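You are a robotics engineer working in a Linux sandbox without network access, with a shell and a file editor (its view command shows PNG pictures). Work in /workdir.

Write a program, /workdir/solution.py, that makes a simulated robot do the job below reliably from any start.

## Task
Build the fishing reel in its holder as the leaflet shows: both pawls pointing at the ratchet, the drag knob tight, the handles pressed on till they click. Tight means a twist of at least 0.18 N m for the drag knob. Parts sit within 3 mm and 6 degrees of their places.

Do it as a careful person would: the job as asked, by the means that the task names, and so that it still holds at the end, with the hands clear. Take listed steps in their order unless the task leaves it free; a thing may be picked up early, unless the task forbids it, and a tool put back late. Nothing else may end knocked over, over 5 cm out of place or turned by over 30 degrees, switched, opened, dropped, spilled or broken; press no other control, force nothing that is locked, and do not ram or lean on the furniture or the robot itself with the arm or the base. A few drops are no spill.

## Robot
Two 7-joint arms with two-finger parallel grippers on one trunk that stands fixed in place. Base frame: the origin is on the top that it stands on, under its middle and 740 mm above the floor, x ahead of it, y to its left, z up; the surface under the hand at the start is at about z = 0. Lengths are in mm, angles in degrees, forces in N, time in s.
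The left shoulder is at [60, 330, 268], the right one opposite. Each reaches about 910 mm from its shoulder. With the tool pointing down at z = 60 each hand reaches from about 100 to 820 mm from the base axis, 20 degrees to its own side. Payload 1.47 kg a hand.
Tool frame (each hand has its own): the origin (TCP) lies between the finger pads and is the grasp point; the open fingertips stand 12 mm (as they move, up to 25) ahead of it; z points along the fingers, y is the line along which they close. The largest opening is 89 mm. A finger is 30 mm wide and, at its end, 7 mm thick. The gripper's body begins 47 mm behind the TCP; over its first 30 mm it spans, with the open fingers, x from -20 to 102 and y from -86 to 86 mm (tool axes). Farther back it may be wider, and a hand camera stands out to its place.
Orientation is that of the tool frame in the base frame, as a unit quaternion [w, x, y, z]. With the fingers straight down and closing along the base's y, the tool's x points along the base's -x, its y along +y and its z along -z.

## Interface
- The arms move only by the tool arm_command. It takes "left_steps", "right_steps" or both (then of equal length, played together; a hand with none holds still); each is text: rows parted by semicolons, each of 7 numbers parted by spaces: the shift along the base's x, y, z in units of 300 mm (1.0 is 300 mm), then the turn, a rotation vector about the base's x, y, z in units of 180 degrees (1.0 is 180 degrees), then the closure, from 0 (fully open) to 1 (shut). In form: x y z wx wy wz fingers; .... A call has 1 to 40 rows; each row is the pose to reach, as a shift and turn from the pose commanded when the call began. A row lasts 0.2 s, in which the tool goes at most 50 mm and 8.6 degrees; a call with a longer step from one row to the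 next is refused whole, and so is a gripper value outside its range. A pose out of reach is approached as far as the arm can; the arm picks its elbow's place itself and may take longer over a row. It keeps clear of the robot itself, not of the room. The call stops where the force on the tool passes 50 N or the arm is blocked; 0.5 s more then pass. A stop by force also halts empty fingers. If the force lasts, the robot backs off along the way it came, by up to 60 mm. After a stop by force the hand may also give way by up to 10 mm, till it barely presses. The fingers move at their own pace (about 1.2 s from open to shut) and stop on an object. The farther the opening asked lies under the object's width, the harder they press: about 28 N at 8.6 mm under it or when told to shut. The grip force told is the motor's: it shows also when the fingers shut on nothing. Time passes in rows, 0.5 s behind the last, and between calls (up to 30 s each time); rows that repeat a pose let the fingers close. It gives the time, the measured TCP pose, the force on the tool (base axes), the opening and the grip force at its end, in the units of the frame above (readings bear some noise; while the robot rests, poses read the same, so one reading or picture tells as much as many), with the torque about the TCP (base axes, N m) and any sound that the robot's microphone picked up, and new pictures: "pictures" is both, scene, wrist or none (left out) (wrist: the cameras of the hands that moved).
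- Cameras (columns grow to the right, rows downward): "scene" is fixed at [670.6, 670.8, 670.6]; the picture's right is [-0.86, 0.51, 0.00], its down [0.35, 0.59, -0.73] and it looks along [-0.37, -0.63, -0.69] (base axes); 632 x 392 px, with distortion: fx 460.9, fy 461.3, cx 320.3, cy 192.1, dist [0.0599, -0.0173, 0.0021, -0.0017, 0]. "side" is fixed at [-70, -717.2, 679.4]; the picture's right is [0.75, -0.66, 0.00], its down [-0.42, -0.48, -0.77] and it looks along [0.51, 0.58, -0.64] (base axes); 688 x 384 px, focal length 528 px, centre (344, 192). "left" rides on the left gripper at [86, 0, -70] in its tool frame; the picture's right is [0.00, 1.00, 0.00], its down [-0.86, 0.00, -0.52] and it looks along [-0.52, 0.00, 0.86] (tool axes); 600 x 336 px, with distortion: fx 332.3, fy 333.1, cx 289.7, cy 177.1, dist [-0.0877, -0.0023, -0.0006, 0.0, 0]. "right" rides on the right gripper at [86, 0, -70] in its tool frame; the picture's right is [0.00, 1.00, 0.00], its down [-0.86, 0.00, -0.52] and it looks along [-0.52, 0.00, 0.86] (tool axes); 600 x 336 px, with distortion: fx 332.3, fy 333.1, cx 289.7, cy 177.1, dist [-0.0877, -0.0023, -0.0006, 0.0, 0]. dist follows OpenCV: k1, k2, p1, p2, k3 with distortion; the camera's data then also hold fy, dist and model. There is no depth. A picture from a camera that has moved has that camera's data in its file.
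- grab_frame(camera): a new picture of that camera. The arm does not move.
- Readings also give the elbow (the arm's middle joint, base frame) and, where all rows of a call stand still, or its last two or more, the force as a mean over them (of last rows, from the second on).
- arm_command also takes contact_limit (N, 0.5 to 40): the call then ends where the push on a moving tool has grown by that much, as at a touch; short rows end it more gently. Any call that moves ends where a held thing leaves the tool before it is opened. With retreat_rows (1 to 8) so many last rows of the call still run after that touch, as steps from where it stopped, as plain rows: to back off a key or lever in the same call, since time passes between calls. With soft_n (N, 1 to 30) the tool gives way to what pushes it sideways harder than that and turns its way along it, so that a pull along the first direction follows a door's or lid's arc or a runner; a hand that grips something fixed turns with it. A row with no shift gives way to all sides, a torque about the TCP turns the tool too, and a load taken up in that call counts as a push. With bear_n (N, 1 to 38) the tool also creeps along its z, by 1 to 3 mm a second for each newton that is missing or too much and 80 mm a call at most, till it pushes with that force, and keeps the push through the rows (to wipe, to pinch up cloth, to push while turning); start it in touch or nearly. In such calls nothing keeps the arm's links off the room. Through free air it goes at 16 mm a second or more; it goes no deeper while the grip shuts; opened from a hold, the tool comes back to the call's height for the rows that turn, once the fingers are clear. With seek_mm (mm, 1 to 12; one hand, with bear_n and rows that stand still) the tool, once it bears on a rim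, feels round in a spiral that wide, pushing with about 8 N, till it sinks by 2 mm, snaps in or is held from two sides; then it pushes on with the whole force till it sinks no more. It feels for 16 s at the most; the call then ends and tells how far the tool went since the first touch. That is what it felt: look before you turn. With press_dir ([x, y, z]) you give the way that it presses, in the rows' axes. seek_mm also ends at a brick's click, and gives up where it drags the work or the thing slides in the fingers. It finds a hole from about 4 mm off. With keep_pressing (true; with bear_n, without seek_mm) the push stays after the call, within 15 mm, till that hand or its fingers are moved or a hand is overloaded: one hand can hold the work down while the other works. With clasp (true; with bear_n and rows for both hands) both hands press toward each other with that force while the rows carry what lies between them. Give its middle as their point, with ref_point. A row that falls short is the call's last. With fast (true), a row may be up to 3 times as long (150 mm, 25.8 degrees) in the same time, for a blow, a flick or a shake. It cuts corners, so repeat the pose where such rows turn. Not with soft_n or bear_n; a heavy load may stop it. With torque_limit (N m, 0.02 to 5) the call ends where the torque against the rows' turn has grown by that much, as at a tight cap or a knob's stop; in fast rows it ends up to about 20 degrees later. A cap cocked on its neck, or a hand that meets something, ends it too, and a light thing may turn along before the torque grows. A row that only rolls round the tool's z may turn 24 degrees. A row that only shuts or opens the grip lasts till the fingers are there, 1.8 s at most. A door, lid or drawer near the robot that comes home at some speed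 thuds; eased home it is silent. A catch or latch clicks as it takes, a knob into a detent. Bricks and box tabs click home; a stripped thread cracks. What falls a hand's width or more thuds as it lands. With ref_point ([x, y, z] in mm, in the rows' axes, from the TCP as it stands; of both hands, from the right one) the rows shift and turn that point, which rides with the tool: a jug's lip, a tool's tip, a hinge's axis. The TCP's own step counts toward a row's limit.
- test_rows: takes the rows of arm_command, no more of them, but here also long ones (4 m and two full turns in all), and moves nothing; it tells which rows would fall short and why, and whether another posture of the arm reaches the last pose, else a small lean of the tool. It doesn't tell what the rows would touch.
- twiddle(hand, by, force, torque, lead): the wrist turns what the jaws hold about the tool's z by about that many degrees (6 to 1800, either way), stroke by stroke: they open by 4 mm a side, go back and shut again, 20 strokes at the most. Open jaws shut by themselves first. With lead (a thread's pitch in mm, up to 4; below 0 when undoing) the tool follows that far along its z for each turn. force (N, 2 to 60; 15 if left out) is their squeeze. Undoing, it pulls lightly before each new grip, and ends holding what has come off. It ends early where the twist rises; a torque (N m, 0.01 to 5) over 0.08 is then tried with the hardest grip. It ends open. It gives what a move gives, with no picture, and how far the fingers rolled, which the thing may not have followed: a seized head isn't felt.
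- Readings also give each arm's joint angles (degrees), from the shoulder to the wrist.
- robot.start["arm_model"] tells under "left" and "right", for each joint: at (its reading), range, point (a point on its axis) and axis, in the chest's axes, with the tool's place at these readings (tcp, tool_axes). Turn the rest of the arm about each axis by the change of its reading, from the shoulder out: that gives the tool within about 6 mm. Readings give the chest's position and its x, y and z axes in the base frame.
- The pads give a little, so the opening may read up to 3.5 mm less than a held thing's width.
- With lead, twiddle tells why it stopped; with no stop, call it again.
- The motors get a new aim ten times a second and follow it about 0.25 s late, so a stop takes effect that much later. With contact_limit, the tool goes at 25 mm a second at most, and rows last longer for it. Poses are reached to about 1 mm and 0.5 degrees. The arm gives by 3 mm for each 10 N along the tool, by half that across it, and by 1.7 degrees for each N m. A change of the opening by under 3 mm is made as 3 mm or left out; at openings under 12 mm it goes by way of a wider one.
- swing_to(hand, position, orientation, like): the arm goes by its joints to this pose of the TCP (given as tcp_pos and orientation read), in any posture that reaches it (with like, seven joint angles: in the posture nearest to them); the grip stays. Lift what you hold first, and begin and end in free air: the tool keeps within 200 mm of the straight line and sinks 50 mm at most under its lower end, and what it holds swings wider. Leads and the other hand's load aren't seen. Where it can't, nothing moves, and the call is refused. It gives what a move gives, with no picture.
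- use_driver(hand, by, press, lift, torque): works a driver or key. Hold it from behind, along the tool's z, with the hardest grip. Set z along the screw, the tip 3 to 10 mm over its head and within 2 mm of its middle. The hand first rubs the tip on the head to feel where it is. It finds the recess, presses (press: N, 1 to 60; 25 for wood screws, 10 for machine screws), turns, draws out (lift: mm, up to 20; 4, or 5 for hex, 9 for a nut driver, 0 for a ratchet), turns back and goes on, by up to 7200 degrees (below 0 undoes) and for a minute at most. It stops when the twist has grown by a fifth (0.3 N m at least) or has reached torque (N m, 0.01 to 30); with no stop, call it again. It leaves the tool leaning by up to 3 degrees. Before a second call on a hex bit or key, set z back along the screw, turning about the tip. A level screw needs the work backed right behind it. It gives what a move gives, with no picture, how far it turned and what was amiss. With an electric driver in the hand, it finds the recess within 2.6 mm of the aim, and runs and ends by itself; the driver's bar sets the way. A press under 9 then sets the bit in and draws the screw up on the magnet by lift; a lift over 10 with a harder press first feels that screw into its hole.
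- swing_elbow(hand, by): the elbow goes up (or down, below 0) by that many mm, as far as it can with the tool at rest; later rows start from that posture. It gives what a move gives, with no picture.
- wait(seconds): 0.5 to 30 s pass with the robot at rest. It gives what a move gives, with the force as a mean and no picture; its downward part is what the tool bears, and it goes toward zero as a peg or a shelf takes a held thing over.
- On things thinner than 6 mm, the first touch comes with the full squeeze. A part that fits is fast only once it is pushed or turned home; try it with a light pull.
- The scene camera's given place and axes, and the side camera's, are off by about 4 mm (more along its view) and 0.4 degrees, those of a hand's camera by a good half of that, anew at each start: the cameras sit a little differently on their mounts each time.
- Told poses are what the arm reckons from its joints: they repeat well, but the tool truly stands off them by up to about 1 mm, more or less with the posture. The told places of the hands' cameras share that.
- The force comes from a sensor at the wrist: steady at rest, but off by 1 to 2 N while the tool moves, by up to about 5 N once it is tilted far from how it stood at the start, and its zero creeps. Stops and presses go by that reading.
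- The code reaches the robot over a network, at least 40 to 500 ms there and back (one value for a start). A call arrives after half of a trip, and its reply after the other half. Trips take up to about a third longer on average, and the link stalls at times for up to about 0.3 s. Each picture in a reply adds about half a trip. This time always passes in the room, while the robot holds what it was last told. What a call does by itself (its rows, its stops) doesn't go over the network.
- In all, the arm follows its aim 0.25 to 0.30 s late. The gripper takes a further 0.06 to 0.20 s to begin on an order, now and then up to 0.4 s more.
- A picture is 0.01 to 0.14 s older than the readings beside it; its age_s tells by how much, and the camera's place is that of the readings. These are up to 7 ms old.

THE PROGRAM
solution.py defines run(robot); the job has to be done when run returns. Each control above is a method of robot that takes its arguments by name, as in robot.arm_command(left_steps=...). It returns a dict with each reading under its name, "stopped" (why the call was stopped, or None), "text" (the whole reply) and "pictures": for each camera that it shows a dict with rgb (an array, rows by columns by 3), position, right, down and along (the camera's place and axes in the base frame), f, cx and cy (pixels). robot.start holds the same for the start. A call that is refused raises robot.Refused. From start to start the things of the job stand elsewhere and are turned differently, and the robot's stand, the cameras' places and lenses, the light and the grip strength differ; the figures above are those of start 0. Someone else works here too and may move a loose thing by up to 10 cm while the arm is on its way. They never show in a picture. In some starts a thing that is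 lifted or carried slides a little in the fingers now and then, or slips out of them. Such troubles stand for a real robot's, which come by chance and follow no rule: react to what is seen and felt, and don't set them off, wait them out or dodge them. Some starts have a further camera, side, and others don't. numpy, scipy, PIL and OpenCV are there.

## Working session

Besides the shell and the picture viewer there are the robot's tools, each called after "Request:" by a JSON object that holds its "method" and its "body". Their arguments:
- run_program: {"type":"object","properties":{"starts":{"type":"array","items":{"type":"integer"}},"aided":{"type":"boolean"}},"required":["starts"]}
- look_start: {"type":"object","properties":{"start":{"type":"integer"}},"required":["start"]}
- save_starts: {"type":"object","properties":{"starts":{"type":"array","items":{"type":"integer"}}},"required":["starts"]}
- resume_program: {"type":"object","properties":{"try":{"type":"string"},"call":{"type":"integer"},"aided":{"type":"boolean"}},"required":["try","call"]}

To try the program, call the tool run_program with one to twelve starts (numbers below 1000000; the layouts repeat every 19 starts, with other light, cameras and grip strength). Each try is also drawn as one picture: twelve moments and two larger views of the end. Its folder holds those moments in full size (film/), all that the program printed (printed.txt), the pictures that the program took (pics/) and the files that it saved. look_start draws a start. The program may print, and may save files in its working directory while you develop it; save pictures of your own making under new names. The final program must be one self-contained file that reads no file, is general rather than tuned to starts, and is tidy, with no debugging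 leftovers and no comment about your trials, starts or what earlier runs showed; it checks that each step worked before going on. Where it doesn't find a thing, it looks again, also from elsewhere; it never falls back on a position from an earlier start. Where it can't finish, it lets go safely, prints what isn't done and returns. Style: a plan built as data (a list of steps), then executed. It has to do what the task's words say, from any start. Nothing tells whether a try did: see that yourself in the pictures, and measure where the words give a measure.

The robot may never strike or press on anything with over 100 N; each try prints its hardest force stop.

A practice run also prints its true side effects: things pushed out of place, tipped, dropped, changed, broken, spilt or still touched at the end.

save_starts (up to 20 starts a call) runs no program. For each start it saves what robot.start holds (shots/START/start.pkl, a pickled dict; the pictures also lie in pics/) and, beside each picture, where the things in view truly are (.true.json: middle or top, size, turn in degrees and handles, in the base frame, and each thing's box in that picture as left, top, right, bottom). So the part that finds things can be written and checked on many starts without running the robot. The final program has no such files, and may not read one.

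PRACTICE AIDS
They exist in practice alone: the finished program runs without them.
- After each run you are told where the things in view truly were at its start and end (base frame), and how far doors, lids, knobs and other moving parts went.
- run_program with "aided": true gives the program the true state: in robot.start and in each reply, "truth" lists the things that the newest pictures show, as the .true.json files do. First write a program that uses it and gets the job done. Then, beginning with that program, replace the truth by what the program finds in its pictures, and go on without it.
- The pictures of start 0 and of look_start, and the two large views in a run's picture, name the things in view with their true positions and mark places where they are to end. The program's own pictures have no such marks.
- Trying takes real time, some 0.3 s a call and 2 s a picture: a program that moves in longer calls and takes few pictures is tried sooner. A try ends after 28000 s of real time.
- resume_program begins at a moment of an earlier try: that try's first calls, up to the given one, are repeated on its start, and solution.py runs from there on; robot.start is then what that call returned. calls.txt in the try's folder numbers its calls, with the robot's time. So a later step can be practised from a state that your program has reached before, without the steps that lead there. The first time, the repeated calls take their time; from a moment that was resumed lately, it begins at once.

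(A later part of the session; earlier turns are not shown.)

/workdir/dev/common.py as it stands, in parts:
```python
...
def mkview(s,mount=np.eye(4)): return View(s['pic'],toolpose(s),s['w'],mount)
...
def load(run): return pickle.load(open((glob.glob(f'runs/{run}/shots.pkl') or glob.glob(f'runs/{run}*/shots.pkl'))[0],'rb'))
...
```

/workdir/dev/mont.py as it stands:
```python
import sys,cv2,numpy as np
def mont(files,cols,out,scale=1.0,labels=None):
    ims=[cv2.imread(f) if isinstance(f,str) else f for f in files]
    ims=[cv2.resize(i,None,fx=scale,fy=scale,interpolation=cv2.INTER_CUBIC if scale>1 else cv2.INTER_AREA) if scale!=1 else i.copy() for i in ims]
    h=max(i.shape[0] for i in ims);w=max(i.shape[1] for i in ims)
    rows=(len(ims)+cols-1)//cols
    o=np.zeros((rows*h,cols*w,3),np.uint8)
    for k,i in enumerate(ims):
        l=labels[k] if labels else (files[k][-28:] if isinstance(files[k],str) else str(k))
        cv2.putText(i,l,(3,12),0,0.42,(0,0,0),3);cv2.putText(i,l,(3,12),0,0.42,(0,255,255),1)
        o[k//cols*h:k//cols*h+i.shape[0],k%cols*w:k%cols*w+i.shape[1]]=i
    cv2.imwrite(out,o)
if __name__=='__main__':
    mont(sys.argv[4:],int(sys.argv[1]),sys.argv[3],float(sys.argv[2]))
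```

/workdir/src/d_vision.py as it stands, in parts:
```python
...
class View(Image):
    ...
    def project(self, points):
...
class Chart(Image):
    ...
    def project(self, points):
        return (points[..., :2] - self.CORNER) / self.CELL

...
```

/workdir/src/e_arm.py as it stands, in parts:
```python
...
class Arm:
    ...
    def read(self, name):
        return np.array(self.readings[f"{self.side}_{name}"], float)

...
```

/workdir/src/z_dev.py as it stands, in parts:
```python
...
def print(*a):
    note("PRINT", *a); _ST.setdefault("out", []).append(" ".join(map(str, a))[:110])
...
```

```bash
cd /workdir && cat src/f_job.py
```

```text
# ---------------------------------------------------------------- finding and moving parts

SURVEY = [(450, 300, 0, -31), (340, 430, 90, -31), (310, 330, 0, -10), (210, 120, -20, -31), (330, 40, -90, -31)]
CALIBRATION = [(240, -70, 0), (240, 100, 0), (360, 100, -31), (240, 10, -31), (240, 10, 8)]
SPARE = 8       # by so much the fingers stand wider than a part before they take it and after they let go


@dataclass
class Way:
    """How a part is carried: the tool's pose on it, the pose that it is to get, and the postures over both ends."""
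    arm: Arm
    part: Thing
    grasp: np.ndarray
    goal: np.ndarray
    start: np.ndarray
    end: np.ndarray


def upright(part):
    return tilt_of(part.pose) < 20


def axis_of(part):
    """The heading from a lying part's bottom to its top."""
    return np.degrees(np.arctan2(part.pose[1, 2], part.pose[0, 2]))


def leaning(point, head, lean, width, inset):
    """The leaning tool with the low corners of its fingertips at a point's height, inset mm past it."""
    side = np.sign(lean)
    return flat(*point, head) @ pointing((side * inset, 0, 0), 0, lean) @ shift(-15 * side, 0, -fingertip(width))


def grasps(part, leans=(0,)):
    """Tool poses on a part, in its own frame: across its axis, and straight down or at other leans."""
    kind = part.kind
    if not upright(part):
        point = np.r_[part.middle[:2], part.middle[2] - kind.width / 2 + 2]
        return [inv(part.pose) @ leaning(point, axis_of(part) + head, lean, kind.width, 2)
                for head in (0, 180) for lean in leans]
    heads, tips = kind.heads, kind.tips
    if any(leans) and kind.round_from:
        heads, tips = range(0, 360, 15), kind.round_from
    return [leaning((0, 0, tips), head, lean, kind.width, 2) for head in heads for lean in leans]


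def grasps_to_stand(part):
    """Tool poses on a lying part that lean so far over its top end that it can be stood up."""
    point = np.r_[part.middle[:2] + polar(6, axis_of(part)), part.middle[2] - part.kind.width / 2 + 2]
    return [inv(part.pose) @ leaning(point, axis_of(part) + 180, lean, part.kind.width, 0) for lean in (-58, -50, -65)]


class Bench:
    """The two arms at the table: they find parts and carry them about."""

    def __init__(self, robot):
        self.readings = dict(robot.start)
        self.room = Room()
        self.arms = [Arm(robot, side, self.readings, self.room) for side in ("left", "right")]
        self.arms[0].other, self.arms[1].other = self.arms[::-1]
        self.surveys = 0

    def busy_first(self):
        return sorted(self.arms, key=lambda arm: arm.idle)

    def survey(self):
        """Looks over the whole table, each time from somewhat different places, and notes what lies there."""
        room, views = self.room, []
        aside = 20 * np.sin(2.0 * self.surveys)
        self.surveys += 1
        for arm in self.busy_first():
            arm.rise()
            arm.grip(FULL_WIDTH)
            for x, y, head, lean in SURVEY:
                arm.go(pointing((x + abs(aside), (y + aside) * arm.outward, 330), (head + aside) * arm.outward, lean))
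                views.append(arm.look())
                views[-1].leave_out(room.body + room.reel[1:])
        chart = room.chart = Chart(views)

        def search(kind, yaws, near=(350, 0), reach=620):
            thing, score = chart.search(kind, [flat(*near, 0, yaw) for yaw in yaws], int(reach / chart.CELL))
            note("chart", kind.name, thing.pose[:2, 3], yaw_of(thing.pose), score)
            if score < 0.45:
                return []
            chart.leave_out([thing], 3)
            return [thing]

        room.furniture = room.furniture or (search(LEAFLET, range(-24, 25, 2), (620, 0), 300)
                                            + [Thing(WALL, shift(chart.far_edge))])
        room.reel = room.reel or search(HOLDER, range(-20, 21, 2))
        chart.leave_out(room.furniture + room.reel, 3)
        fitted = [thing.kind for thing in room.reel]
        room.loose = []
        room.glimpsed = [thing for kind in (FRAME, SPOOL, BOARD) if kind not in fitted
                         for thing in search(kind, [0] if kind is SPOOL else range(0, kind.period, 6))]
        room.glimpsed += [Thing(STRANGER, shift(*speck)) for speck in chart.specks()
                          if speck[0] > -20 and abs(speck[1]) < 560]
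        note("specks", [thing.pose[:2, 3] for thing in room.glimpsed], chart.far_edge)

    def view_of(self, point, distance, heads=range(0, 360, 30), leans=(-10, -31, 10, 28), arms=None):
        """A picture of a point, by whichever hand gets there more easily, and that hand; None if neither does."""
        tools = [eyeing(point, distance, head, lean) for lean in leans for head in heads]
        options = []
        for arm in arms or self.arms:
            joints, costs = arm.postures(tools, FULL_WIDTH)
            costs += 40 * (np.arange(len(tools)) // len(heads)) + 30 * arm.idle + norm(point - arm.chain.shoulder) / 10
            options += zip(costs, [arm] * len(tools), tools, joints)
        for cost, arm, tool, joints in sorted(options, key=lambda option: option[0])[:4]:
            if cost < np.inf:
                arm.rise()
                arm.grip(FULL_WIDTH)
                try:
                    arm.go(tool, joints)
                except NoWay:
                    continue
                return arm.look()
        return None

    def inspect(self, glimpse):
        """Takes a close look at something glimpsed, and at small things round it."""
        room = self.room
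        view = self.view_of(glimpse.middle, 240)
        near = [glimpse] + [thing for thing in room.glimpsed if thing.kind is STRANGER and thing is not glimpse
                            and view and norm(view.project(thing.middle) - view.centre) < 130]
        for thing in near:
            room.glimpsed.remove(thing)
            found = None
            if view:
                view.leave_out([other for other in room.things if other.kind not in (STRANGER, WALL)])
                found = recognise(view, thing.middle, SMALL if thing.kind is STRANGER else [thing.kind])
            if found or not view or view.sample(view.foreign, view.project(thing.middle)[None, None]) > 0.5:
                room.loose.append(found or Thing(STRANGER, thing.pose))
            if found and found.kind is BOARD:
                for peg in PEGS:
                    washers = [Thing(kind, found.pose @ peg) for kind in (CORK, BRASS)]
                    scores = [settle(view, washer) for washer in washers]
                    note("peg", scores)
                    if max(scores) > 0.35:
                        room.loose.append(washers[np.argmax(scores)])

    def find(self, kind):
        """A loose part of that kind."""
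        room = self.room
        hints = [kind] + [BOARD] * (kind in (CORK, BRASS)) + [STRANGER] * (kind in SMALL)
        for again in range(3):
            if again:
                self.survey()
            while True:
                for thing in room.loose:
                    if thing.kind is kind:
                        return thing
                glimpses = [thing for thing in room.glimpsed if thing.kind in hints]
                if not glimpses:
                    break
                self.inspect(min(glimpses, key=lambda thing: (hints.index(thing.kind), norm(thing.middle - (300, 0, 0)))))
        raise Trouble(f"no {kind.name} is to be seen")

    def way(self, part, holds, goals):
        """The easiest way to bring a part to one of the goals with one of the grasps, or None."""
        width = part.kind.width + SPARE
        options = []
        for arm in self.arms:
            starts, costs = arm.postures([part.pose @ grasp for grasp in holds], width, [part])
            costs += norm(part.middle - arm.chain.shoulder) / 5
            picks = [i for i in np.argsort(costs)[:max(200 // len(goals), 4)] if costs[i] < np.inf]
            pairs = [(i, goal) for i in picks for goal in goals]
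            if pairs:
                ends, more = arm.postures([goal @ holds[i] for i, goal in pairs], width, [part])
                options += [(costs[i] + cost + abs(end[6] - starts[i, 6]) / 20, Way(arm, part, holds[i], goal, starts[i], end))
                            for (i, goal), end, cost in zip(pairs, ends, more) if cost < np.inf]
        return min(options, key=lambda option: option[0])[1] if options else None

    def way_for(self, part, goals):
        """The way to one of the goals if the part stands, or to a free spot where it is to stand if it lies."""
        if upright(part):
            return self.way(part, grasps(part), goals)
        spots = self.room.free_spots(part.middle, part)
        return self.way(part, grasps_to_stand(part), [flat(*spot, yaw) for spot in spots for yaw in range(0, 360, 30)])

    def fetch(self, kind, goals):
        """Takes a part that can go to one of the goals; it is stood up or put somewhere handier first if need be."""
        for _ in range(4):
            part = self.find(kind)
            way = self.way_for(part, goals)
            ready = way and upright(part)
            way = way or self.way_aside(part, goals)
            self.pick(way)
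            if ready:
                return way
            self.set_down(way)
        raise Trouble(f"the {kind.name} could not be made ready")

    def way_aside(self, part, goals):
        """A way to a free spot from which the part can be taken further."""
        lies = part.pose
        places = []
        for spot in self.room.free_spots((part.middle + self.room.reel[0].middle) / 2, part)[:3]:
            for yaw in range(0, 360, 45):
                part.pose = flat(*spot, yaw) @ shift(*-lies[:2, 3]) @ lies
                places += [part.pose] if self.way_for(part, goals[::3]) else []
        part.pose = lies
        for leans in ((0,), (0, -15, 15), (-25, 25, -35, 35, -50)):
            way = places and self.way(part, grasps(part, leans), places)
            if way:
                return way
        self.room.loose.remove(part)
        raise Trouble(f"the {part.kind.name} is out of reach")

    def pick(self, way):
        arm, part, room = way.arm, way.part, self.room
        arm.rise()
        arm.grip(part.kind.width + SPARE)
        arm.go(part.pose @ way.grasp, way.start)
        room.loose.remove(part)
        for height in (40, 6):
            view = arm.look()
            share = settle(view, part, room.reel, (7, 5, 3, 2, 1.5, 1.5))
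            note("pick look", part, share)
            if share < 0.25:
                raise Trouble(f"the {part.kind.name} is no longer where it was")
            if arm.slide(shift(z=height) @ part.pose @ way.grasp, 5, contact_limit=4):
                raise Trouble(f"the fingers met something over the {part.kind.name}")
        arm.slide(part.pose @ way.grasp, 1.5, contact_limit=3)
        short = norm((inv(arm.tool) @ part.pose @ way.grasp)[:3, 3])
        if short > 2.5:
            raise Trouble(f"the fingers met something beside the {part.kind.name}")
        arm.grip(0)
        note("gripped", arm.read("width"), short, arm.read("ft_force"))
        if abs(arm.read("width") - part.kind.width) > 2.5:
            arm.grip(part.kind.width + SPARE)
            raise Trouble(f"the {part.kind.name} is not in the fingers as it should be")
        in_hand = inv(arm.tool) @ part.pose
        arm.load, arm.in_hand = part, shift(y=-apply(in_hand, part.shape.middle)[1]) @ in_hand
        arm.snapped = False
        arm.rise()
        self.watch_load(arm, arm.look())

    def watch_load(self, arm, view):
        """Notes how the part sits in the fingers now."""
        part = arm.load
        share = fit([view], [part], (0.7, 0.3, 0.2, 0, 0, 2 * bool(part.kind.period)), self.room.reel, view.tool, (3, 2, 1.5, 1.5))
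        note("load", part, share, (inv(view.tool) @ part.pose @ inv(arm.in_hand))[:3, 3])
        arm.in_hand = inv(view.tool) @ part.pose

    def set_down(self, way):
        """Puts the part that is held on the table."""
        arm, part = way.arm, way.part
        arm.go(way.goal @ way.grasp, way.end)
        self.watch_load(arm, arm.look())
        for height, pace in ((5, 5), (-3, 1)):
            if arm.slide(shift(z=height) @ way.goal @ inv(arm.in_hand), pace, contact_limit=2.5):
                break
        note("set down", part, (part.pose @ inv(way.goal))[2, 3])
        self.let_go(arm)
        self.room.glimpsed.append(Thing(STRANGER, shift(*part.middle[:2])) if part.kind in SMALL else part)

    def let_go(self, arm, spare=SPARE):
        arm.load = None
        arm.grip(arm.read("width") + spare)
        arm.rise()
```

```bash
cd /workdir && cat src/g_plan.py src/z_dev.py
```

```text
# ---------------------------------------------------------------- the steps

class Survey:
    """Finds the holder and the parts."""

    def __str__(self):
        return "look over the table"

    def do(self, bench):
        for arm in bench.arms:
            arm.slide(shift(z=max(350 - arm.aim[2, 3], 0)) @ arm.aim, 40)
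        bench.survey()
        if not bench.room.reel:
            raise Trouble("the holder is not to be seen")


class Calibrate:
    """Finds how each camera sits on its hand, from views of the holder."""

    def __str__(self):
        return "measure the cameras on the holder"

    def do(self, bench):
        holder, = bench.room.reel
        top = apply(holder.pose, (0, 0, 16))
        for arm in bench.busy_first():
            views = [bench.view_of(top, distance, [(head - 20) * arm.outward], [lean], [arm])
                     for distance, head, lean in CALIBRATION]
            views = [view for view in views if view]
            share = len(views) > 2 and fit(views, [holder], (5, 5, 0.1, 0, 0, 3), mount=True,
                                           reaches=(12, 9, 6, 4, 3, 2, 1.5, 1.5))
            note("calibrated", arm.side, len(views), share, holder, views[0].told, views[0].pose)
            if share < 0.35:
                raise Trouble("the holder does not look as it should")
            arm.mount = inv(views[0].told) @ views[0].pose


def last(bench, kind):
    return next(thing for thing in reversed(bench.room.reel) if thing.kind is kind)


def sight_reel(bench, view, load=(), play=0.5):
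    """Brings the reel to where a view shows it: first with its holder, then alone, since it has play in there."""
    reel = bench.room.reel
    share = fit([view], reel, (1.5, 1.5, 0.5, 0, 0, 0.5), load)
    note("reel", reel[0], share)
    if reel[1:]:
        inner = fit([view], reel[1:], play * np.array([1, 1, 0, 0, 0, 4]), [reel[0], *load], reaches=(4, 3, 2, 1.5))
        note("frame", inv(reel[0].pose) @ reel[1].pose, inner)
    if share < 0.2:
        raise Trouble("the reel does not look as it should")


def view_reel(bench):
    """A view of the reel from over its middle, with the reel brought to where that shows it."""
    holder = bench.room.reel[0]
    view = bench.view_of(apply(holder.pose, (0, 0, 40)), 215, [yaw_of(holder.pose)], [-12], bench.busy_first()[:1])
    sight_reel(bench, view)
    return view


PROBES = [(0, 0), (0, 0), *polar(1.0, np.array([0, 180, 90, 270])), *polar(2.0, np.arange(0, 360, 45))]


@dataclass
class Put:
    """Puts a part on its seat, which is given in the frame of the part that bears it."""
    kind: Kind
    on: Kind
    seat: np.ndarray
    lead_in: float          # how far over the seat the part begins to go on
    slack: float = 1.5      # how far over the seat it may stay
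    turns_free: bool = True

    def __str__(self):
        return f"put the {self.kind.name} on the {self.on.name}"

    def do(self, bench):
        base = last(bench, self.on)
        yaws = range(0, 360, 15 if self.turns_free else self.kind.period)
        way = bench.fetch(self.kind, [base.pose @ self.seat @ turn(z=yaw) for yaw in yaws])
        arm, part = way.arm, way.part
        seat = inv(base.pose) @ way.goal
        arm.go(way.goal @ way.grasp, way.end)
        bench.watch_load(arm, arm.look())
        self.lower(bench, arm, base, seat)
        bench.let_go(arm, 6)
        bench.room.reel.append(part)
        self.check(bench, part, base, seat)

    def lower(self, bench, arm, base, seat):
        """Aims by the camera and lowers gently; where the part is held up, tries a little to each side."""
        def tool_at(height, probe=(0, 0)):
            return shift(*arm.aim[:2, :2] @ probe, height) @ base.pose @ seat @ inv(arm.in_hand)

        height = self.lead_in + 6
        for number, probe in enumerate(PROBES):
            on_its_way = height < self.lead_in - 2
            if not on_its_way:
                arm.slide(tool_at(height), 5, contact_limit=4)
                if number < 2:
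                    view = arm.look()
                    sight_reel(bench, view, [arm.load], 0.5 if number else 0.03)
                    bench.watch_load(arm, view)
            probe = np.multiply(probe, 0.5 if on_its_way else 1)
            arm.slide(tool_at(height - (2 if number == 0 else 0), probe), 2, contact_limit=4)
            for level, pace in ((self.lead_in - 14, 1.2), (3, 3), (-2.5, 1.2)):
                if 0 < level < height or level < -2:
                    if arm.slide(tool_at(level, probe), pace, contact_limit=min(3 + 2 * number * on_its_way, 12)):
                        break
            height = (inv(base.pose @ seat) @ arm.load.pose)[2, 3]
            note("lowered", self.kind.name, number, probe, height, self.lead_in, arm.read("ft_force"), (inv(base.pose @ seat) @ arm.load.pose)[:2, 3])
            if height < self.slack:
                return
            height += 1 if height < self.lead_in - 3 else 3
        raise Trouble(f"the {self.kind.name} does not go on")

    def check(self, bench, part, base, seat):
        """Looks whether the part sits as it should; if not, it counts as loose again."""
        room = bench.room
        part.pose = base.pose @ seat @ turn(z=yaw_of(inv(base.pose @ seat) @ part.pose))
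        view = view_reel(bench)
        share = fit([view], [part], (0.5, 0.5, 1, 0, 0, 8 * bool(part.kind.period)), room.reel)
        error = inv(base.pose @ seat) @ part.pose
        note("check", part, share, error[:3, 3], yaw_of(error))
        if share < 0.25 or norm(error[:2, 3]) > 2 or error[2, 3] > self.slack + 1 or (
                not self.turns_free and abs(yaw_of(error)) > 3):
            room.reel.remove(part)
            room.loose.append(part)
            raise Trouble(f"the {part.kind.name} does not sit as it should")
        part.pose = base.pose @ seat @ flat(*error[:2, 3], 0, yaw_of(error))


@dataclass
class Tighten:
    """Screws the knob down, stroke by stroke, till it takes the twist."""
    torque: float
    seat: float             # the height on the frame at which the knob comes to bear
    pitch: float = 1.25
    stroke: float = 225

    def __str__(self):
        return "tighten the drag knob"

    def do(self, bench):
        arm, knob, frame = bench.busy_first()[0], last(bench, KNOB), last(bench, FRAME)
        axis = apply(frame.pose, (0, 0, self.seat + 4 + fingertip(KNOB.width)))
        first = arm.chain.azimuth(axis) + self.stroke / 2
        start = pointing(axis, first + wrap(yaw_of(knob.pose) - first, KNOB.period))
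        arm.grip(KNOB.width + 12)
        arm.go(start)
        if arm.slide(start, 4, contact_limit=4):
            raise Trouble("the fingers met something beside the drag knob")
        pace, tight = 15, False
        for stroke in range(20):
            zero = arm.read("wrist_torque")[2]
            arm.grip(0)
            turned = 0
            while turned < self.stroke - 3 and not tight:
                rest = self.stroke - turned if pace > 2 else 3
                stopped = arm.rows((0, 0, -rest / 360 * self.pitch), (0, 0, -rest), np.ceil(rest / pace), torque_limit=0.07 if pace > 2 else 0.3)
                turned = (heading_of(start) - heading_of(arm.aim) + 30) % 360 - 30
                twist = abs(arm.read("wrist_torque")[2] - zero)
                note("turn", stroke, turned, twist, bool(stopped), arm.read("wrist_torque")[2], arm.read("ft_force"))
                pace = 1.5 if stopped else pace
                tight = twist >= self.torque
            if tight:
                arm.rows((0, 0, 0), (0, 0, 3), 2)
                note("back", arm.read("wrist_torque"))
                break
            arm.grip(KNOB.width + 12)
            arm.rows(start[:3, 3] - arm.aim[:3, 3], (0, 0, turned), np.ceil(turned / 23))
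        bench.let_go(arm, 12)
        knob.pose = flat(*apply(frame.pose, (0, 0, self.seat)), heading_of(arm.aim))
        view = view_reel(bench)
        share = fit([view], [knob], (0.3, 0.3, 3, 0, 0, 8), bench.room.reel)
        note("knob", share, (inv(frame.pose) @ knob.pose)[:3, 3])
        if not tight:
            raise Trouble("the drag knob does not get tight")


@dataclass
class Press:
    """Presses the handle that was put on last with shut fingertips till it clicks."""
    most: float = 40

    def __str__(self):
        return "press the handle home"

    def do(self, bench):
        arm, handle = bench.busy_first()[0], last(bench, HANDLE)
        top = apply(handle.pose, (0, 0, HANDLE.shape.height + fingertip(0)))
        outward = yaw_of(last(bench, SPOOL).pose)
        tools = [pointing(top, outward + head) for head in (0, 180)]
        joints, costs = arm.postures(tools, 0, [handle])
        arm.grip(0)
        arm.go(tools[costs.argmin()], joints[costs.argmin()])
        arm.slide(shift(z=5) @ tools[costs.argmin()], 5, contact_limit=4)
        zero = arm.read("ft_force")[2]
        push = 0
        while not arm.snapped and push < self.most and arm.tool[2, 3] > top[2] - 8:
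            arm.rows((0, 0, -1.8), (0, 0, 0), 2)
            push = arm.read("ft_force")[2] - zero
            note("press", arm.tool[2, 3] - top[2], push, arm.snapped)
        arm.rise()
        if not arm.snapped:
            raise Trouble("the handle did not click")


PLAN = [
    Survey(),
    Calibrate(),
    Put(FRAME, on=HOLDER, seat=flat(0, 0, 16, -90), lead_in=8, turns_free=False),
    Put(RATCHET, on=FRAME, seat=flat(0, 0, 4), lead_in=69),
    Put(PAWL, on=FRAME, seat=flat(32.4, 0, 4, 180), lead_in=14, turns_free=False),
    Put(PAWL, on=FRAME, seat=flat(-32.4, 0, 4, 0), lead_in=14, turns_free=False),
    Put(CORK, on=FRAME, seat=flat(0, 0, 17), lead_in=56),
    Put(SPOOL, on=FRAME, seat=flat(0, 0, 22), lead_in=51, turns_free=False),
    Put(BRASS, on=FRAME, seat=flat(0, 0, 57), lead_in=16),
    Put(KNOB, on=FRAME, seat=flat(0, 0, 69), lead_in=4, slack=2),
    Tighten(torque=0.25, seat=61),
    Put(HANDLE, on=SPOOL, seat=flat(40, 0, 25), lead_in=12, slack=4),
    Press(),
    Put(HANDLE, on=SPOOL, seat=flat(-40, 0, 25), lead_in=12, slack=4),
    Press(),
]
ATTEMPTS = 4


def free_hands(bench):
    """Puts down what is held, opens the fingers and takes them up from the work."""
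    for arm in bench.arms:
        if arm.load:
            part = arm.load
            arm.rise()
            rest = shift(z=-apply(part.pose, part.shape.cloud)[:, 2].min()) @ shift(*-part.middle[:2]) @ part.pose
            goals = [flat(*spot, yaw) @ rest for spot in bench.room.free_spots(part.middle, part)
                     for yaw in range(0, 360, 45)]
            grasp = inv(arm.in_hand)
            ends, costs = arm.postures([goal @ grasp for goal in goals], part.kind.width + SPARE)
            bench.set_down(Way(arm, part, grasp, goals[costs.argmin()], None, ends[costs.argmin()]))
        arm.rise()


def run(robot):
    bench = Bench(robot)
    for number, step in enumerate(PLAN):
        for attempt in range(ATTEMPTS):
            try:
                note("STEP", step, attempt)
                free_hands(bench)
                step.do(bench)
                break
            except Trouble as trouble:
                print(f"{step}: {trouble}")
        else:
            print("Not done:", "; ".join(map(str, PLAN[number:])))
            break
    else:
        print("The reel is built.")
    free_hands(bench)
    for arm in bench.busy_first():
        arm.park()


import pickle, time, traceback, builtins
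np.set_printoptions(suppress=True, precision=2, linewidth=250)
_LOG = open("log.txt", "w"); _SH = []; _ST = {}
def _f(a):
    if isinstance(a, Thing): return a.kind.name + _f(a.pose)
    if isinstance(a, np.ndarray) and a.shape == (4, 4): return "[%.2f %.2f %.2f y%.1f t%.1f]" % (*a[:3, 3], yaw_of(a), tilt_of(a))
    if isinstance(a, (float, np.floating)): return "%.2f" % a
    if isinstance(a, (list, tuple)): return "[" + " ".join(map(_f, a)) + "]"
    return str(a)
def note(*a):
    _LOG.write("%6.1f #%d c%d " % (_ST["r"]["clock"], len(_SH) - 1, _ST["n"]) + " ".join(map(_f, a)) + "\n"); _LOG.flush()
def ranking(tries, scores):
    out = {}
    for t, s in sorted(zip(tries, scores), key=lambda p: -p[1]):
        out.setdefault((t.kind.name, round(tilt_of(t.pose)), int(np.sign(t.pose[:2, 2] @ tries[int(np.argmax(scores))].pose[:2, 2]))), (t, s))
    return list(out.values())[:4]
def print(*a):
    note("PRINT", *a); _ST.setdefault("out", []).append(" ".join(map(str, a))[:110])
_look, _take, _init = Arm.look, Arm.take_reply, Bench.__init__
def _look2(self):
    g = self.robot.grab_frame(camera=self.side); _ST["n"] += 1; r = self.readings; s = self.side
    _SH.append(dict(side=s, pic=g["pictures"][s], p=r[s + "_tcp_pos"], q=r[s + "_orientation"], w=r[s + "_width"], J=r[s + "_joint angles"], truth=g.get("truth"), mount=self.mount, clock=r["clock"],
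                    load=self.load and (self.load.kind.name, self.load.pose), things=[(t.kind.name, t.pose) for t in self.room.things], reel=[(t.kind.name, t.pose) for t in self.room.reel]))
    return View(g["pictures"][s], self.tool, float(self.read("width")), self.mount)
def _take2(self, reply):
    _ST["n"] += 1; _ST["r"] = reply
    extra = {k: v for k, v in reply.items() if not k.startswith(("left", "right", "chest", "stopped", "head")) and k not in ("text", "clock", "pictures", "truth", "stopped")}
    if extra or (reply["stopped"] and "as was asked" not in reply["stopped"] and "amount asked" not in reply["stopped"]): note("reply", self.side, reply["stopped"], extra, reply[self.side + "_tcp_pos"])
    return _take(self, reply)
Arm.look, Arm.take_reply = _look2, _take2
_run = run
def run(robot):
    _ST.update(r=robot.start, n=0)
    try: _run(robot)
    except Exception:
        note(traceback.format_exc()); print(traceback.format_exc()[-105:])
    finally:
        pickle.dump(_SH, open("shots.pkl", "wb")); builtins.print("\n".join(_ST.get("out", [])[-5:]))
```

```bash
cd /workdir && cat dev/common.py dev/sub.py dev/t9.py dev/t5.py dev/why.sh && ls runs/016_start14 shots | head -60 && cat runs/016_start14/log.txt | cut -c1-220 | tail -60
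```

```text
import pickle,time,json,glob,sys
sys.path.insert(0,'dev')
from mont import mont
exec(''.join(open(f).read() for f in sorted(glob.glob('src/[a-y]_*.py'))))
np.set_printoptions(suppress=True,precision=2,linewidth=170)
def toolpose(s):
    q=s['q'];T=shift(*s['p']);T[:3,:3]=Rotation.from_quat([*q[1:],q[0]]).as_matrix();return T
def mkview(s,mount=np.eye(4)): return View(s['pic'],toolpose(s),s['w'],mount)
def draw(v,things,fixed=(),scale=4,pad=14,crop=True,mask=False):
    im=cv2.resize(v.image[...,::-1].astype(np.uint8),None,fx=scale,fy=scale,interpolation=cv2.INTER_CUBIC);U=[np.zeros((0,2))]
    for t in things:
        P,_=v.edges(t,[*things,*fixed]);uv=v.project(apply(t.pose,P));U.append(uv)
        for u in uv: cv2.circle(im,tuple(np.round((u+.5)*scale-.5).astype(int)),1 if scale>2 else 0,(0,255,0),-1)
    if mask:
        cs,_=cv2.findContours(cv2.resize(v.free,None,fx=scale,fy=scale),cv2.RETR_LIST,cv2.CHAIN_APPROX_SIMPLE);cv2.drawContours(im,cs,-1,(255,255,0),1)
    U=np.vstack(U)
    if not crop or not len(U): return im
    lo=np.maximum((U.min(0)-pad)*scale,0).astype(int);hi=((U.max(0)+pad)*scale).astype(int)
    return im[lo[1]:hi[1],lo[0]:hi[0]]
def load(run): return pickle.load(open((glob.glob(f'runs/{run}/shots.pkl') or glob.glob(f'runs/{run}*/shots.pkl'))[0],'rb'))
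def vismask(v,t,others):
    P,_=t.shape.edges(apply(inv(t.pose),v.eye));Q,_=v.edges(t,[t,*others])
    s=set(map(tuple,Q));return np.array([tuple(p) in s for p in P])
def refine(sets,build,par,sig,reaches=(6,4,3,2,2,1.5,1.5),verbose=True,viewsig=0):
    """sets: list of (views, mount or None); build(q,i)->things"""
    par=dict(par);sig=dict(sig)
    for i,(V,m) in enumerate(sets):
        if m is None:
            for k in range(6): par.setdefault(f'm{i}_{k}',0);sig[f'm{i}_{k}']=2.5 if k<3 else .25
        if viewsig:
            for j in range(len(V)):
                for c in range(3): par[f'v{i}_{j}_{c}']=0;sig[f'v{i}_{j}_{c}']=viewsig
    keys=list(sig);x0=np.array([par[k] for k in keys],float);x=x0.copy();S=np.array([sig[k] for k in keys],float)
    def setup(x,only=None):
        q=dict(par);q.update(zip(keys,x));out=[]
        for i,(V,m) in enumerate(sets):
            th=build(q,i);M=nudge([q[f'm{i}_{k}'] for k in range(6)]) if m is None else m
            for j,v in enumerate(V):
                v.pose=shift(*[q.get(f'v{i}_{j}_{c}',0) for c in range(3)])@v.told@M;out+=[(v,t,[o for o in th if o is not t]) for t in th]
        return q,out
    for reach in reaches:
        q,L=setup(x);obs=[]
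        for v,t,o in L:
            k=vismask(v,t,o);P,Tn=t.shape.edges(apply(inv(t.pose),v.eye))
            obs.append((k,*v.snap(apply(t.pose,P[k]),Tn[k]@t.pose[:3,:3].T,reach)) if k.any() else None)
        def res(x):
            q,L=setup(x);return np.concatenate([((v.project(apply(t.pose,t.shape.edges(apply(inv(t.pose),v.eye))[0][o[0]]))-o[1])*o[2]).sum(1) for (v,t,_),o in zip(L,obs) if o])
        r=res(x);g=np.concatenate([o[3] for o in obs if o]);J=[]
        for i in range(len(x)):
            try: J.append((res(x+1e-5*np.eye(len(x))[i])-r)/1e-5)
            except IndexError: J.append(-(res(x-1e-5*np.eye(len(x))[i])-r)/1e-5)
        J=np.array(J).T;dx=np.zeros(len(x))
        for it in range(8):
            e=r+J@dx;w=g/(1+(e/(0.25*reach))**2)
            H=J.T@(J*w[:,None])+np.diag(1/S**2);dx=np.linalg.solve(H,-J.T@(w*r)-(x-x0)/S**2)
        x=x+dx
    q,L=setup(x);sd=np.sqrt(np.diag(inv(H)))
    if verbose:
        print('n',len(r),'met',np.mean(g*np.exp(-.5*(e/.7)**2)).round(2),'med',np.median(np.abs(e[g>.5])).round(3))
        print('  '+', '.join('%s %.2f(%.2f)'%(k,a,b) for k,a,b in zip(keys,x,sd) if k[0]!='v' or verbose>1))
    return q,L
def note(*a,**k): pass
def sub(f,a,b,n=1):
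    s=open('/workdir/src/'+f).read();assert s.count(a)>=1,(f,a);open('/workdir/src/'+f,'w').write(s.replace(a,b,n))
def between(f,a,b,new):
    s=open('/workdir/src/'+f).read();i=s.index(a);j=s.index(b,i) if b else len(s);open('/workdir/src/'+f,'w').write(s[:i]+new+s[j:])
exec(open('dev/common.py').read())
KK={k.name:k for k in (HOLDER,LEAFLET,BOARD,STRANGER,FRAME,RATCHET,PAWL,CORK,SPOOL,BRASS,KNOB,HANDLE,TRUNK,COLUMN,WALL)}
def bench_at(k,s):
    class R: start=pickle.load(open(f'shots/{k}/start.pkl','rb'))
    b=Bench(R);room=b.room
    for n,p in s['things'][3:]: room.furniture.append(Thing(KK[n],p))
    return b
if __name__=='__main__':
  for k,i,pt in ((4,25,(-87.89,-104.57,16)),(0,25,(-78.59,-251.61,16))):
    s=load(f'013_start{k}')[i];b=bench_at(k,s);print(s['J'],s['p'])
    for arm in b.arms:
        tools=[eyeing(np.array(pt),240,h,l) for l in (-10,-31,10,28) for h in range(0,360,30)]
        J,c=arm.postures(tools,FULL_WIDTH);print(arm.side,c.min(),J[c.argmin()])
exec(open('dev/common.py').read())
def note(*a): pass
K={'reel frame':FRAME,'brass ratchet':RATCHET,'steel pawl':PAWL,'cork washer':CORK,'reel spool':SPOOL,'brass washer':BRASS,'drag knob':KNOB,'reel handle':HANDLE,'peg board':BOARD,'fishing reel leaflet':LEAFLET}
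for k in map(int,sys.argv[1:]):
    S=load(f'011_start{k}' if k!=1 else '011_start1/../011_start1');T={}
    for s in S:
        for t in s['truth']: T[(t['name'],tuple(t['centre']))]=t
    class R: start=pickle.load(open(f'shots/{k}/start.pkl','rb'))
    b=Bench(R);room=b.room;V=[mkview(s) for s in S[:8]]
    for v in V: v.leave_out(room.body)
    c=room.chart=Chart(V)
    room.reel=[c.search(HOLDER,[flat(350,0)],250)[0]];room.furniture=[c.search(LEAFLET,[flat(620,0,0,y) for y in range(-24,25,2)],120)[0],Thing(WALL,shift(c.far_edge))]
    for t in T.values():
        kd=K.get(t['name'])
        if kd in(None,LEAFLET): continue
        P=flat(*t['centre'][:2],t['foot_top_z'][0] if not t['tilt'] else 0,t['yaw'])
        if kd is FRAME: P=P@shift(0,14)
        if kd is PAWL: P=P@shift(-4)
        if t['tilt']: P=P@list(HANDLE.rests(360))[1][0]
        room.loose.append(Thing(kd,P))
    out=[];t0=time.time()
    for st in PLAN:
        if not isinstance(st,Put): continue
        p=[t for t in room.loose if t.kind is st.kind][0];base=last(b,st.on)
        goals=[base.pose@st.seat@turn(z=y) for y in range(0,360,15 if st.turns_free else st.kind.period)]
        w=b.way_for(p,goals);tag=''
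        if not w:
            try: w=b.way_aside(p,goals);tag='ASIDE'
            except Trouble: out.append(f'{st.kind.name} NONE {p.middle}');room.reel.append(Thing(st.kind,goals[0]));continue
        out.append(f'{st.kind.name[:3]}:{w.arm.side[0]}{oddness(w.start):.0f}/{oddness(w.end):.0f}{tag}');room.loose.remove(p);room.reel.append(Thing(st.kind,goals[0]))
    print(k,round(c.far_edge),' '.join(out),round(time.time()-t0))
#!/bin/bash
# why.sh run before [max]
grep -v "chart \|specks\| reel holder\| frame \[" runs/$1/log.txt | grep -B${2:-4} -m${3:-2} "PRINT" | cut -c1-${4:-200}
runs/016_start14:
calls.txt
film
film.png
log.txt
pics
printed.txt
shots.pkl
solution.py

shots:
0
1
10
11
12
13
14
15
16
17
18
2
3
4
5
6
7
8
9
 272.9 #50 c163 recognise [ 260.92 -319.57   16.  ] [[handle[259.16 -305.75 7.73 y-80.6 t88.0] 0.59] [handle[262.34 -330.84 7.73 y94.7 t88.0] 0.38]] 0.78
 279.2 #51 c167 recognise [ 405.43 -366.59   16.  ] [[handle[408.69 -353.35 7.73 y-106.9 t88.0] 0.61] [handle[401.04 -377.91 7.73 y72.7 t88.0] 0.45]] 0.78
 285.5 #52 c171 recognise [556.27 285.45  16.  ] [[pawl[557.26 286.27 0.00 y-174.0 t0.0] 0.70] [handle[555.41 287.86 0.00 y0.0 t0.0] 0.21]] 0.83
 291.3 #53 c174 recognise [674.79 503.66  16.  ] [[cork washer[666.88 501.01 0.00 y0.0 t0.0] 0.31] [drag knob[664.66 499.84 0.00 y13.7 t0.0] 0.30] [ratchet[663.98 498.89 0.00 y3.3 t0.0] 0.13]] 0.87
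 328.6 #63 c197 chart spool [ 280.  -162.5] 0.00 0.87
 328.6 #63 c197 chart peg board [415. 200.] 90.00 0.86
 328.6 #63 c197 specks [[ 280.  -162.5] [415. 200.] [ 405.74 -366.91] [ 261.32 -319.83] [ 402.59 -173.63] [339.85 232.9 ] [556.94 285.56] [236.99 302.65] [671.85 504.3 ]] 730.00
 332.9 #64 c200 recognise [ 402.59 -173.63   16.  ] [[drag knob[400.76 -172.89 0.00 y-0.1 t0.0] 0.61] [cork washer[399.42 -175.26 0.00 y0.0 t0.0] 0.21] [ratchet[398.59 -172.95 0.00 y0.3 t0.0] 0.17]] 0.80
 337.4 #65 c203 recognise [339.85 232.9   16.  ] [[cork washer[337.03 227.95 0.00 y0.0 t0.0] 0.19]] 0.89
 343.2 #66 c207 recognise [236.99 302.65  16.  ] [[pawl[236.34 304.99 0.00 y-54.6 t0.0] 0.66]] 0.85
 351.5 #67 c212 recognise [ 261.32 -319.83   16.  ] [[handle[259.13 -305.68 7.73 y-80.6 t88.0] 0.62] [handle[262.29 -330.72 7.73 y94.6 t88.0] 0.38]] 0.79
 357.8 #68 c216 recognise [ 405.74 -366.91   16.  ] [[handle[408.76 -353.33 7.73 y-107.3 t88.0] 0.61] [handle[401.19 -377.99 7.73 y74.1 t88.0] 0.44]] 0.79
 364.8 #69 c220 recognise [556.94 285.56  16.  ] [[pawl[557.17 286.15 0.00 y-174.2 t0.0] 0.68] [handle[555.36 287.99 0.00 y0.0 t0.0] 0.20]] 0.84
 371.3 #70 c223 recognise [671.85 504.3   16.  ] [[cork washer[666.79 501.01 0.00 y0.0 t0.0] 0.32] [drag knob[664.35 499.90 0.00 y16.6 t0.0] 0.30] [ratchet[663.43 499.76 0.00 y7.5 t0.0] 0.13]] 0.88
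 371.3 #70 c223 PRINT put the ratchet on the frame: no ratchet is to be seen
 371.3 #70 c223 STEP put the ratchet on the frame 2
 408.7 #80 c246 chart spool [ 280. -165.] 0.00 0.87
 408.7 #80 c246 chart peg board [415. 200.] 90.00 0.86
 408.7 #80 c246 specks [[ 280. -165.] [415. 200.] [ 406.2  -366.48] [ 261.53 -319.15] [ 402.68 -173.71] [340.12 233.56] [556.39 285.14] [237.19 302.45] [671.95 504.1 ]] 730.00
 412.8 #81 c249 recognise [ 402.68 -173.71   16.  ] [[drag knob[400.76 -173.06 0.00 y44.3 t0.0] 0.61] [cork washer[399.66 -175.41 0.00 y0.0 t0.0] 0.23] [ratchet[399.41 -174.17 0.00 y6.2 t0.0] 0.17]] 0.81
 417.5 #82 c252 recognise [340.12 233.56  16.  ] [[cork washer[336.95 227.82 0.00 y0.0 t0.0] 0.19]] 0.89
 423.3 #83 c256 recognise [237.19 302.45  16.  ] [[pawl[236.46 304.85 0.00 y-55.2 t0.0] 0.66]] 0.85
 431.7 #84 c261 recognise [ 261.53 -319.15   16.  ] [[handle[259.15 -306.08 7.73 y-80.7 t88.0] 0.60] [handle[262.16 -331.16 7.73 y94.2 t88.0] 0.39]] 0.78
 438.0 #85 c265 recognise [ 406.2  -366.48   16.  ] [[handle[408.26 -353.40 7.73 y-106.0 t88.0] 0.60] [handle[401.60 -378.30 7.73 y75.8 t88.0] 0.43]] 0.79
 444.2 #86 c269 recognise [556.39 285.14  16.  ] [[pawl[557.50 286.14 0.00 y-175.0 t0.0] 0.70]] 0.84
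 450.0 #87 c272 recognise [671.95 504.1   16.  ] [[cork washer[666.91 500.77 0.00 y0.0 t0.0] 0.33] [drag knob[664.45 499.65 0.00 y14.5 t0.0] 0.30] [ratchet[663.50 499.20 0.00 y5.8 t0.0] 0.13]] 0.88
 486.8 #97 c295 chart spool [ 280. -165.] 0.00 0.84
 486.8 #97 c295 chart peg board [415. 200.] 90.00 0.85
 486.8 #97 c295 specks [[ 280. -165.] [415. 200.] [ 405.55 -366.89] [ 260.8  -319.77] [ 402.92 -175.51] [339.93 232.96] [556.45 285.57] [237.35 302.6 ] [673.77 503.07]] 732.50
 490.3 #98 c298 recognise [ 402.92 -175.51   16.  ] [[drag knob[400.79 -173.00 0.00 y44.2 t0.0] 0.63] [cork washer[398.32 -175.76 0.00 y0.0 t0.0] 0.25] [ratchet[399.42 -174.07 0.00 y6.3 t0.0] 0.17]] 0.82
 494.8 #99 c301 recognise [339.93 232.96  16.  ] [[ratchet[339.04 230.55 0.00 y10.8 t0.0] 0.24] [cork washer[338.13 227.27 0.00 y0.0 t0.0] 0.20]] 0.90
 500.5 #100 c305 recognise [237.35 302.6   16.  ] [[pawl[236.53 305.07 -0.00 y-54.9 t0.0] 0.68]] 0.86
 508.8 #101 c310 recognise [ 260.8  -319.77   16.  ] [[handle[259.24 -305.77 7.73 y-81.0 t88.0] 0.59] [handle[262.17 -330.82 7.73 y94.0 t88.0] 0.38]] 0.79
 515.1 #102 c314 recognise [ 405.55 -366.89   16.  ] [[handle[408.50 -353.23 7.73 y-106.6 t88.0] 0.57] [handle[400.78 -377.81 7.73 y72.7 t88.0] 0.43]] 0.78
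 522.1 #103 c318 recognise [556.45 285.57  16.  ] [[pawl[557.32 286.27 -0.00 y-174.0 t0.0] 0.72] [handle[555.53 288.22 0.00 y0.0 t0.0] 0.21]] 0.85
 528.6 #104 c321 recognise [673.77 503.07  16.  ] [[cork washer[666.83 500.90 0.00 y0.0 t0.0] 0.32] [drag knob[664.50 499.69 0.00 y36.4 t0.0] 0.31] [ratchet[663.59 499.24 0.00 y6.3 t0.0] 0.12]] 0.87
 528.6 #104 c321 PRINT put the ratchet on the frame: no ratchet is to be seen
 528.6 #104 c321 STEP put the ratchet on the frame 3
 566.2 #114 c344 chart spool [ 280.  -162.5] 0.00 0.87
 566.2 #114 c344 chart peg board [415. 200.] 90.00 0.86
 566.2 #114 c344 specks [[ 280.  -162.5] [415. 200.] [ 406.31 -367.01] [ 261.73 -319.48] [ 402.53 -173.7 ] [340.12 233.46] [556.57 285.51] [237.05 302.7 ] [671.91 504.24]] 730.00
 570.5 #115 c347 recognise [ 402.53 -173.7    16.  ] [[drag knob[400.62 -173.04 0.00 y-0.3 t0.0] 0.62] [cork washer[398.08 -176.02 0.00 y0.0 t0.0] 0.24] [ratchet[399.48 -174.61 -0.00 y6.2 t0.0] 0.17]] 0.82
 575.1 #116 c350 recognise [340.12 233.46  16.  ] [[cork washer[338.23 227.55 0.00 y0.0 t0.0] 0.23]] 0.89
 580.8 #117 c354 recognise [237.05 302.7   16.  ] [[pawl[236.47 305.05 0.00 y-54.7 t0.0] 0.68] [handle[236.58 304.81 0.00 y0.0 t0.0] 0.25]] 0.86
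 589.2 #118 c359 recognise [ 261.73 -319.48   16.  ] [[handle[259.28 -305.90 7.73 y-80.3 t88.0] 0.62] [handle[262.31 -330.98 7.73 y93.9 t88.0] 0.38]] 0.78
 595.6 #119 c363 recognise [ 406.31 -367.01   16.  ] [[handle[408.79 -353.28 7.73 y-107.2 t88.0] 0.60] [handle[401.87 -378.09 7.73 y76.1 t88.0] 0.44]] 0.79
 602.4 #120 c367 recognise [556.57 285.51  16.  ] [[pawl[557.22 286.22 0.00 y-174.3 t0.0] 0.69]] 0.86
 609.2 #121 c370 recognise [671.91 504.24  16.  ] [[cork washer[667.14 500.75 0.00 y0.0 t0.0] 0.32] [drag knob[664.65 499.67 0.00 y15.5 t0.0] 0.30] [ratchet[663.87 499.40 0.00 y7.4 t0.0] 0.12]] 0.87
 646.2 #131 c393 chart spool [ 280. -165.] 0.00 0.87
 646.2 #131 c393 chart peg board [415. 200.] 90.00 0.86
 646.2 #131 c393 specks [[ 280. -165.] [415. 200.] [ 405.98 -367.39] [ 261.77 -319.59] [ 402.85 -173.79] [340.05 233.58] [556.39 285.19] [237.04 303.01] [671.9  504.33]] 730.00
 650.5 #132 c396 recognise [ 402.85 -173.79   16.  ] [[drag knob[400.79 -173.11 0.00 y44.3 t0.0] 0.62] [cork washer[398.89 -175.71 0.00 y0.0 t0.0] 0.26] [ratchet[399.19 -174.42 0.00 y7.3 t0.0] 0.17]] 0.81
 654.5 #133 c399 recognise [340.05 233.58  16.  ] [[ratchet[338.81 230.50 0.00 y0.1 t0.0] 0.24] [cork washer[337.12 227.59 0.00 y0.0 t0.0] 0.17]] 0.90
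 659.6 #134 c403 recognise [237.04 303.01  16.  ] [[pawl[236.46 304.98 0.00 y-54.2 t0.0] 0.66] [handle[236.69 304.54 0.00 y0.0 t0.0] 0.26]] 0.84
 667.9 #135 c408 recognise [ 261.77 -319.59   16.  ] [[handle[259.11 -305.73 7.73 y-80.6 t88.0] 0.62] [handle[262.18 -330.84 7.73 y94.3 t88.0] 0.37]] 0.78
 674.3 #136 c412 recognise [ 405.98 -367.39   16.  ] [[handle[408.71 -353.41 7.73 y-107.1 t88.0] 0.60] [handle[400.86 -377.92 7.73 y73.0 t88.0] 0.46]] 0.78
 681.1 #137 c416 recognise [556.39 285.19  16.  ] [[pawl[557.22 286.16 0.00 y-175.3 t0.0] 0.69]] 0.86
 687.7 #138 c419 recognise [671.9  504.33  16.  ] [[cork washer[666.90 500.82 0.00 y0.0 t0.0] 0.32] [drag knob[664.36 499.73 0.00 y17.2 t0.0] 0.31] [ratchet[663.50 499.44 0.00 y8.5 t0.0] 0.12]] 0.87
 687.7 #138 c419 PRINT put the ratchet on the frame: no ratchet is to be seen
 687.7 #138 c419 PRINT Not done: put the ratchet on the frame; put the pawl on the frame; put the pawl on the frame; put the cork washer on the frame; put the spool on the frame; put the brass washer on the frame; put th
```

View /workdir/start0/pics/000_scene.png

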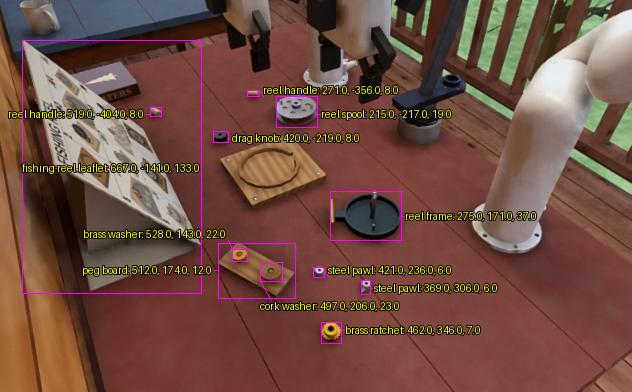

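```bash
cd /workdir && cat > dev/t17.py <<'E'
exec(open('dev/common.py').read())
S=load('016_start14');ims=[]
for i in (48,65,99,133):
    s=S[i];v=mkview(s,s['mount']);u=v.project(np.array([340.,231,6]));x,y=u.astype(int)
    ims.append(cv2.resize(v.image[max(y-45,0):y+45,max(x-45,0):x+45,::-1].astype(np.uint8),None,fx=4,fy=4,interpolation=cv2.INTER_CUBIC))
    if i==48: print([t for t in s['truth'] if 'ratchet' in t['name']])
mont(ims,4,'dev/o.png',1)
E
python3 dev/t17.py; grep -n -B8 -A3 "left the tool" runs/016_start14/log.txt | cut -c1-250
```

```text
[]
25- 145.5 #27 c88 recognise [ 402.35 -174.03   16.  ] [[drag knob[400.91 -172.91 0.00 y-0.8 t0.0] 0.64] [cork washer[397.30 -169.71 0.00 y0.0 t0.0] 0.22] [ratchet[399.67 -171.54 0.00 y-2.4 t0.0] 0.17]] 0.81
26- 152.0 #28 c92 recognise [237.02 301.61  16.  ] [[pawl[236.36 305.21 0.00 y-54.5 t0.0] 0.67]] 0.83
27- 165.4 #29 c98 recognise [ 259.92 -319.75   16.  ] [[handle[259.10 -305.74 7.73 y-80.2 t88.0] 0.60] [handle[262.53 -330.74 7.73 y95.5 t88.0] 0.39]] 0.78
28- 174.8 #30 c103 recognise [314.26 356.26  16.  ] [[ratchet[314.45 358.00 0.00 y2.6 t0.0] 0.44] [drag knob[314.34 355.90 -0.00 y-1.1 t0.0] 0.39] [cork washer[314.69 360.87 0.00 y0.0 t0.0] 0.25]] 0.87
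29- 180.0 #31 c106 pick look ratchet[314.38 357.87 0.00 y1.5 t0.0] 0.53
30- 183.9 #32 c108 pick look ratchet[314.76 358.14 -0.00 y2.5 t0.0] 0.57
31- 189.8 #32 c111 gripped 21.3 0.30 [0.  0.1 0.3]
32- 192.2 #33 c113 load ratchet[314.65 358.19 109.93 y3.3 t0.0] 0.60 [ 0.1  -0.13  0.07]
33: 194.4 #33 c114 reply left stopped (left hand): the held thing left the tool; the commanded pose is now the measured one {'heard': 'thud'} [372.80 203.10 157.70]
34- 194.4 #33 c114 PRINT put the ratchet on the frame: the ratchet slipped out of the fingers
35- 194.4 #33 c114 STEP put the ratchet on the frame 1
36- 200.5 #34 c118 recognise [ 404.94 -366.53   16.  ] [[handle[408.29 -353.35 7.73 y-106.4 t88.0] 0.61] [handle[400.79 -377.99 7.73 y73.3 t88.0] 0.43]] 0.78
```

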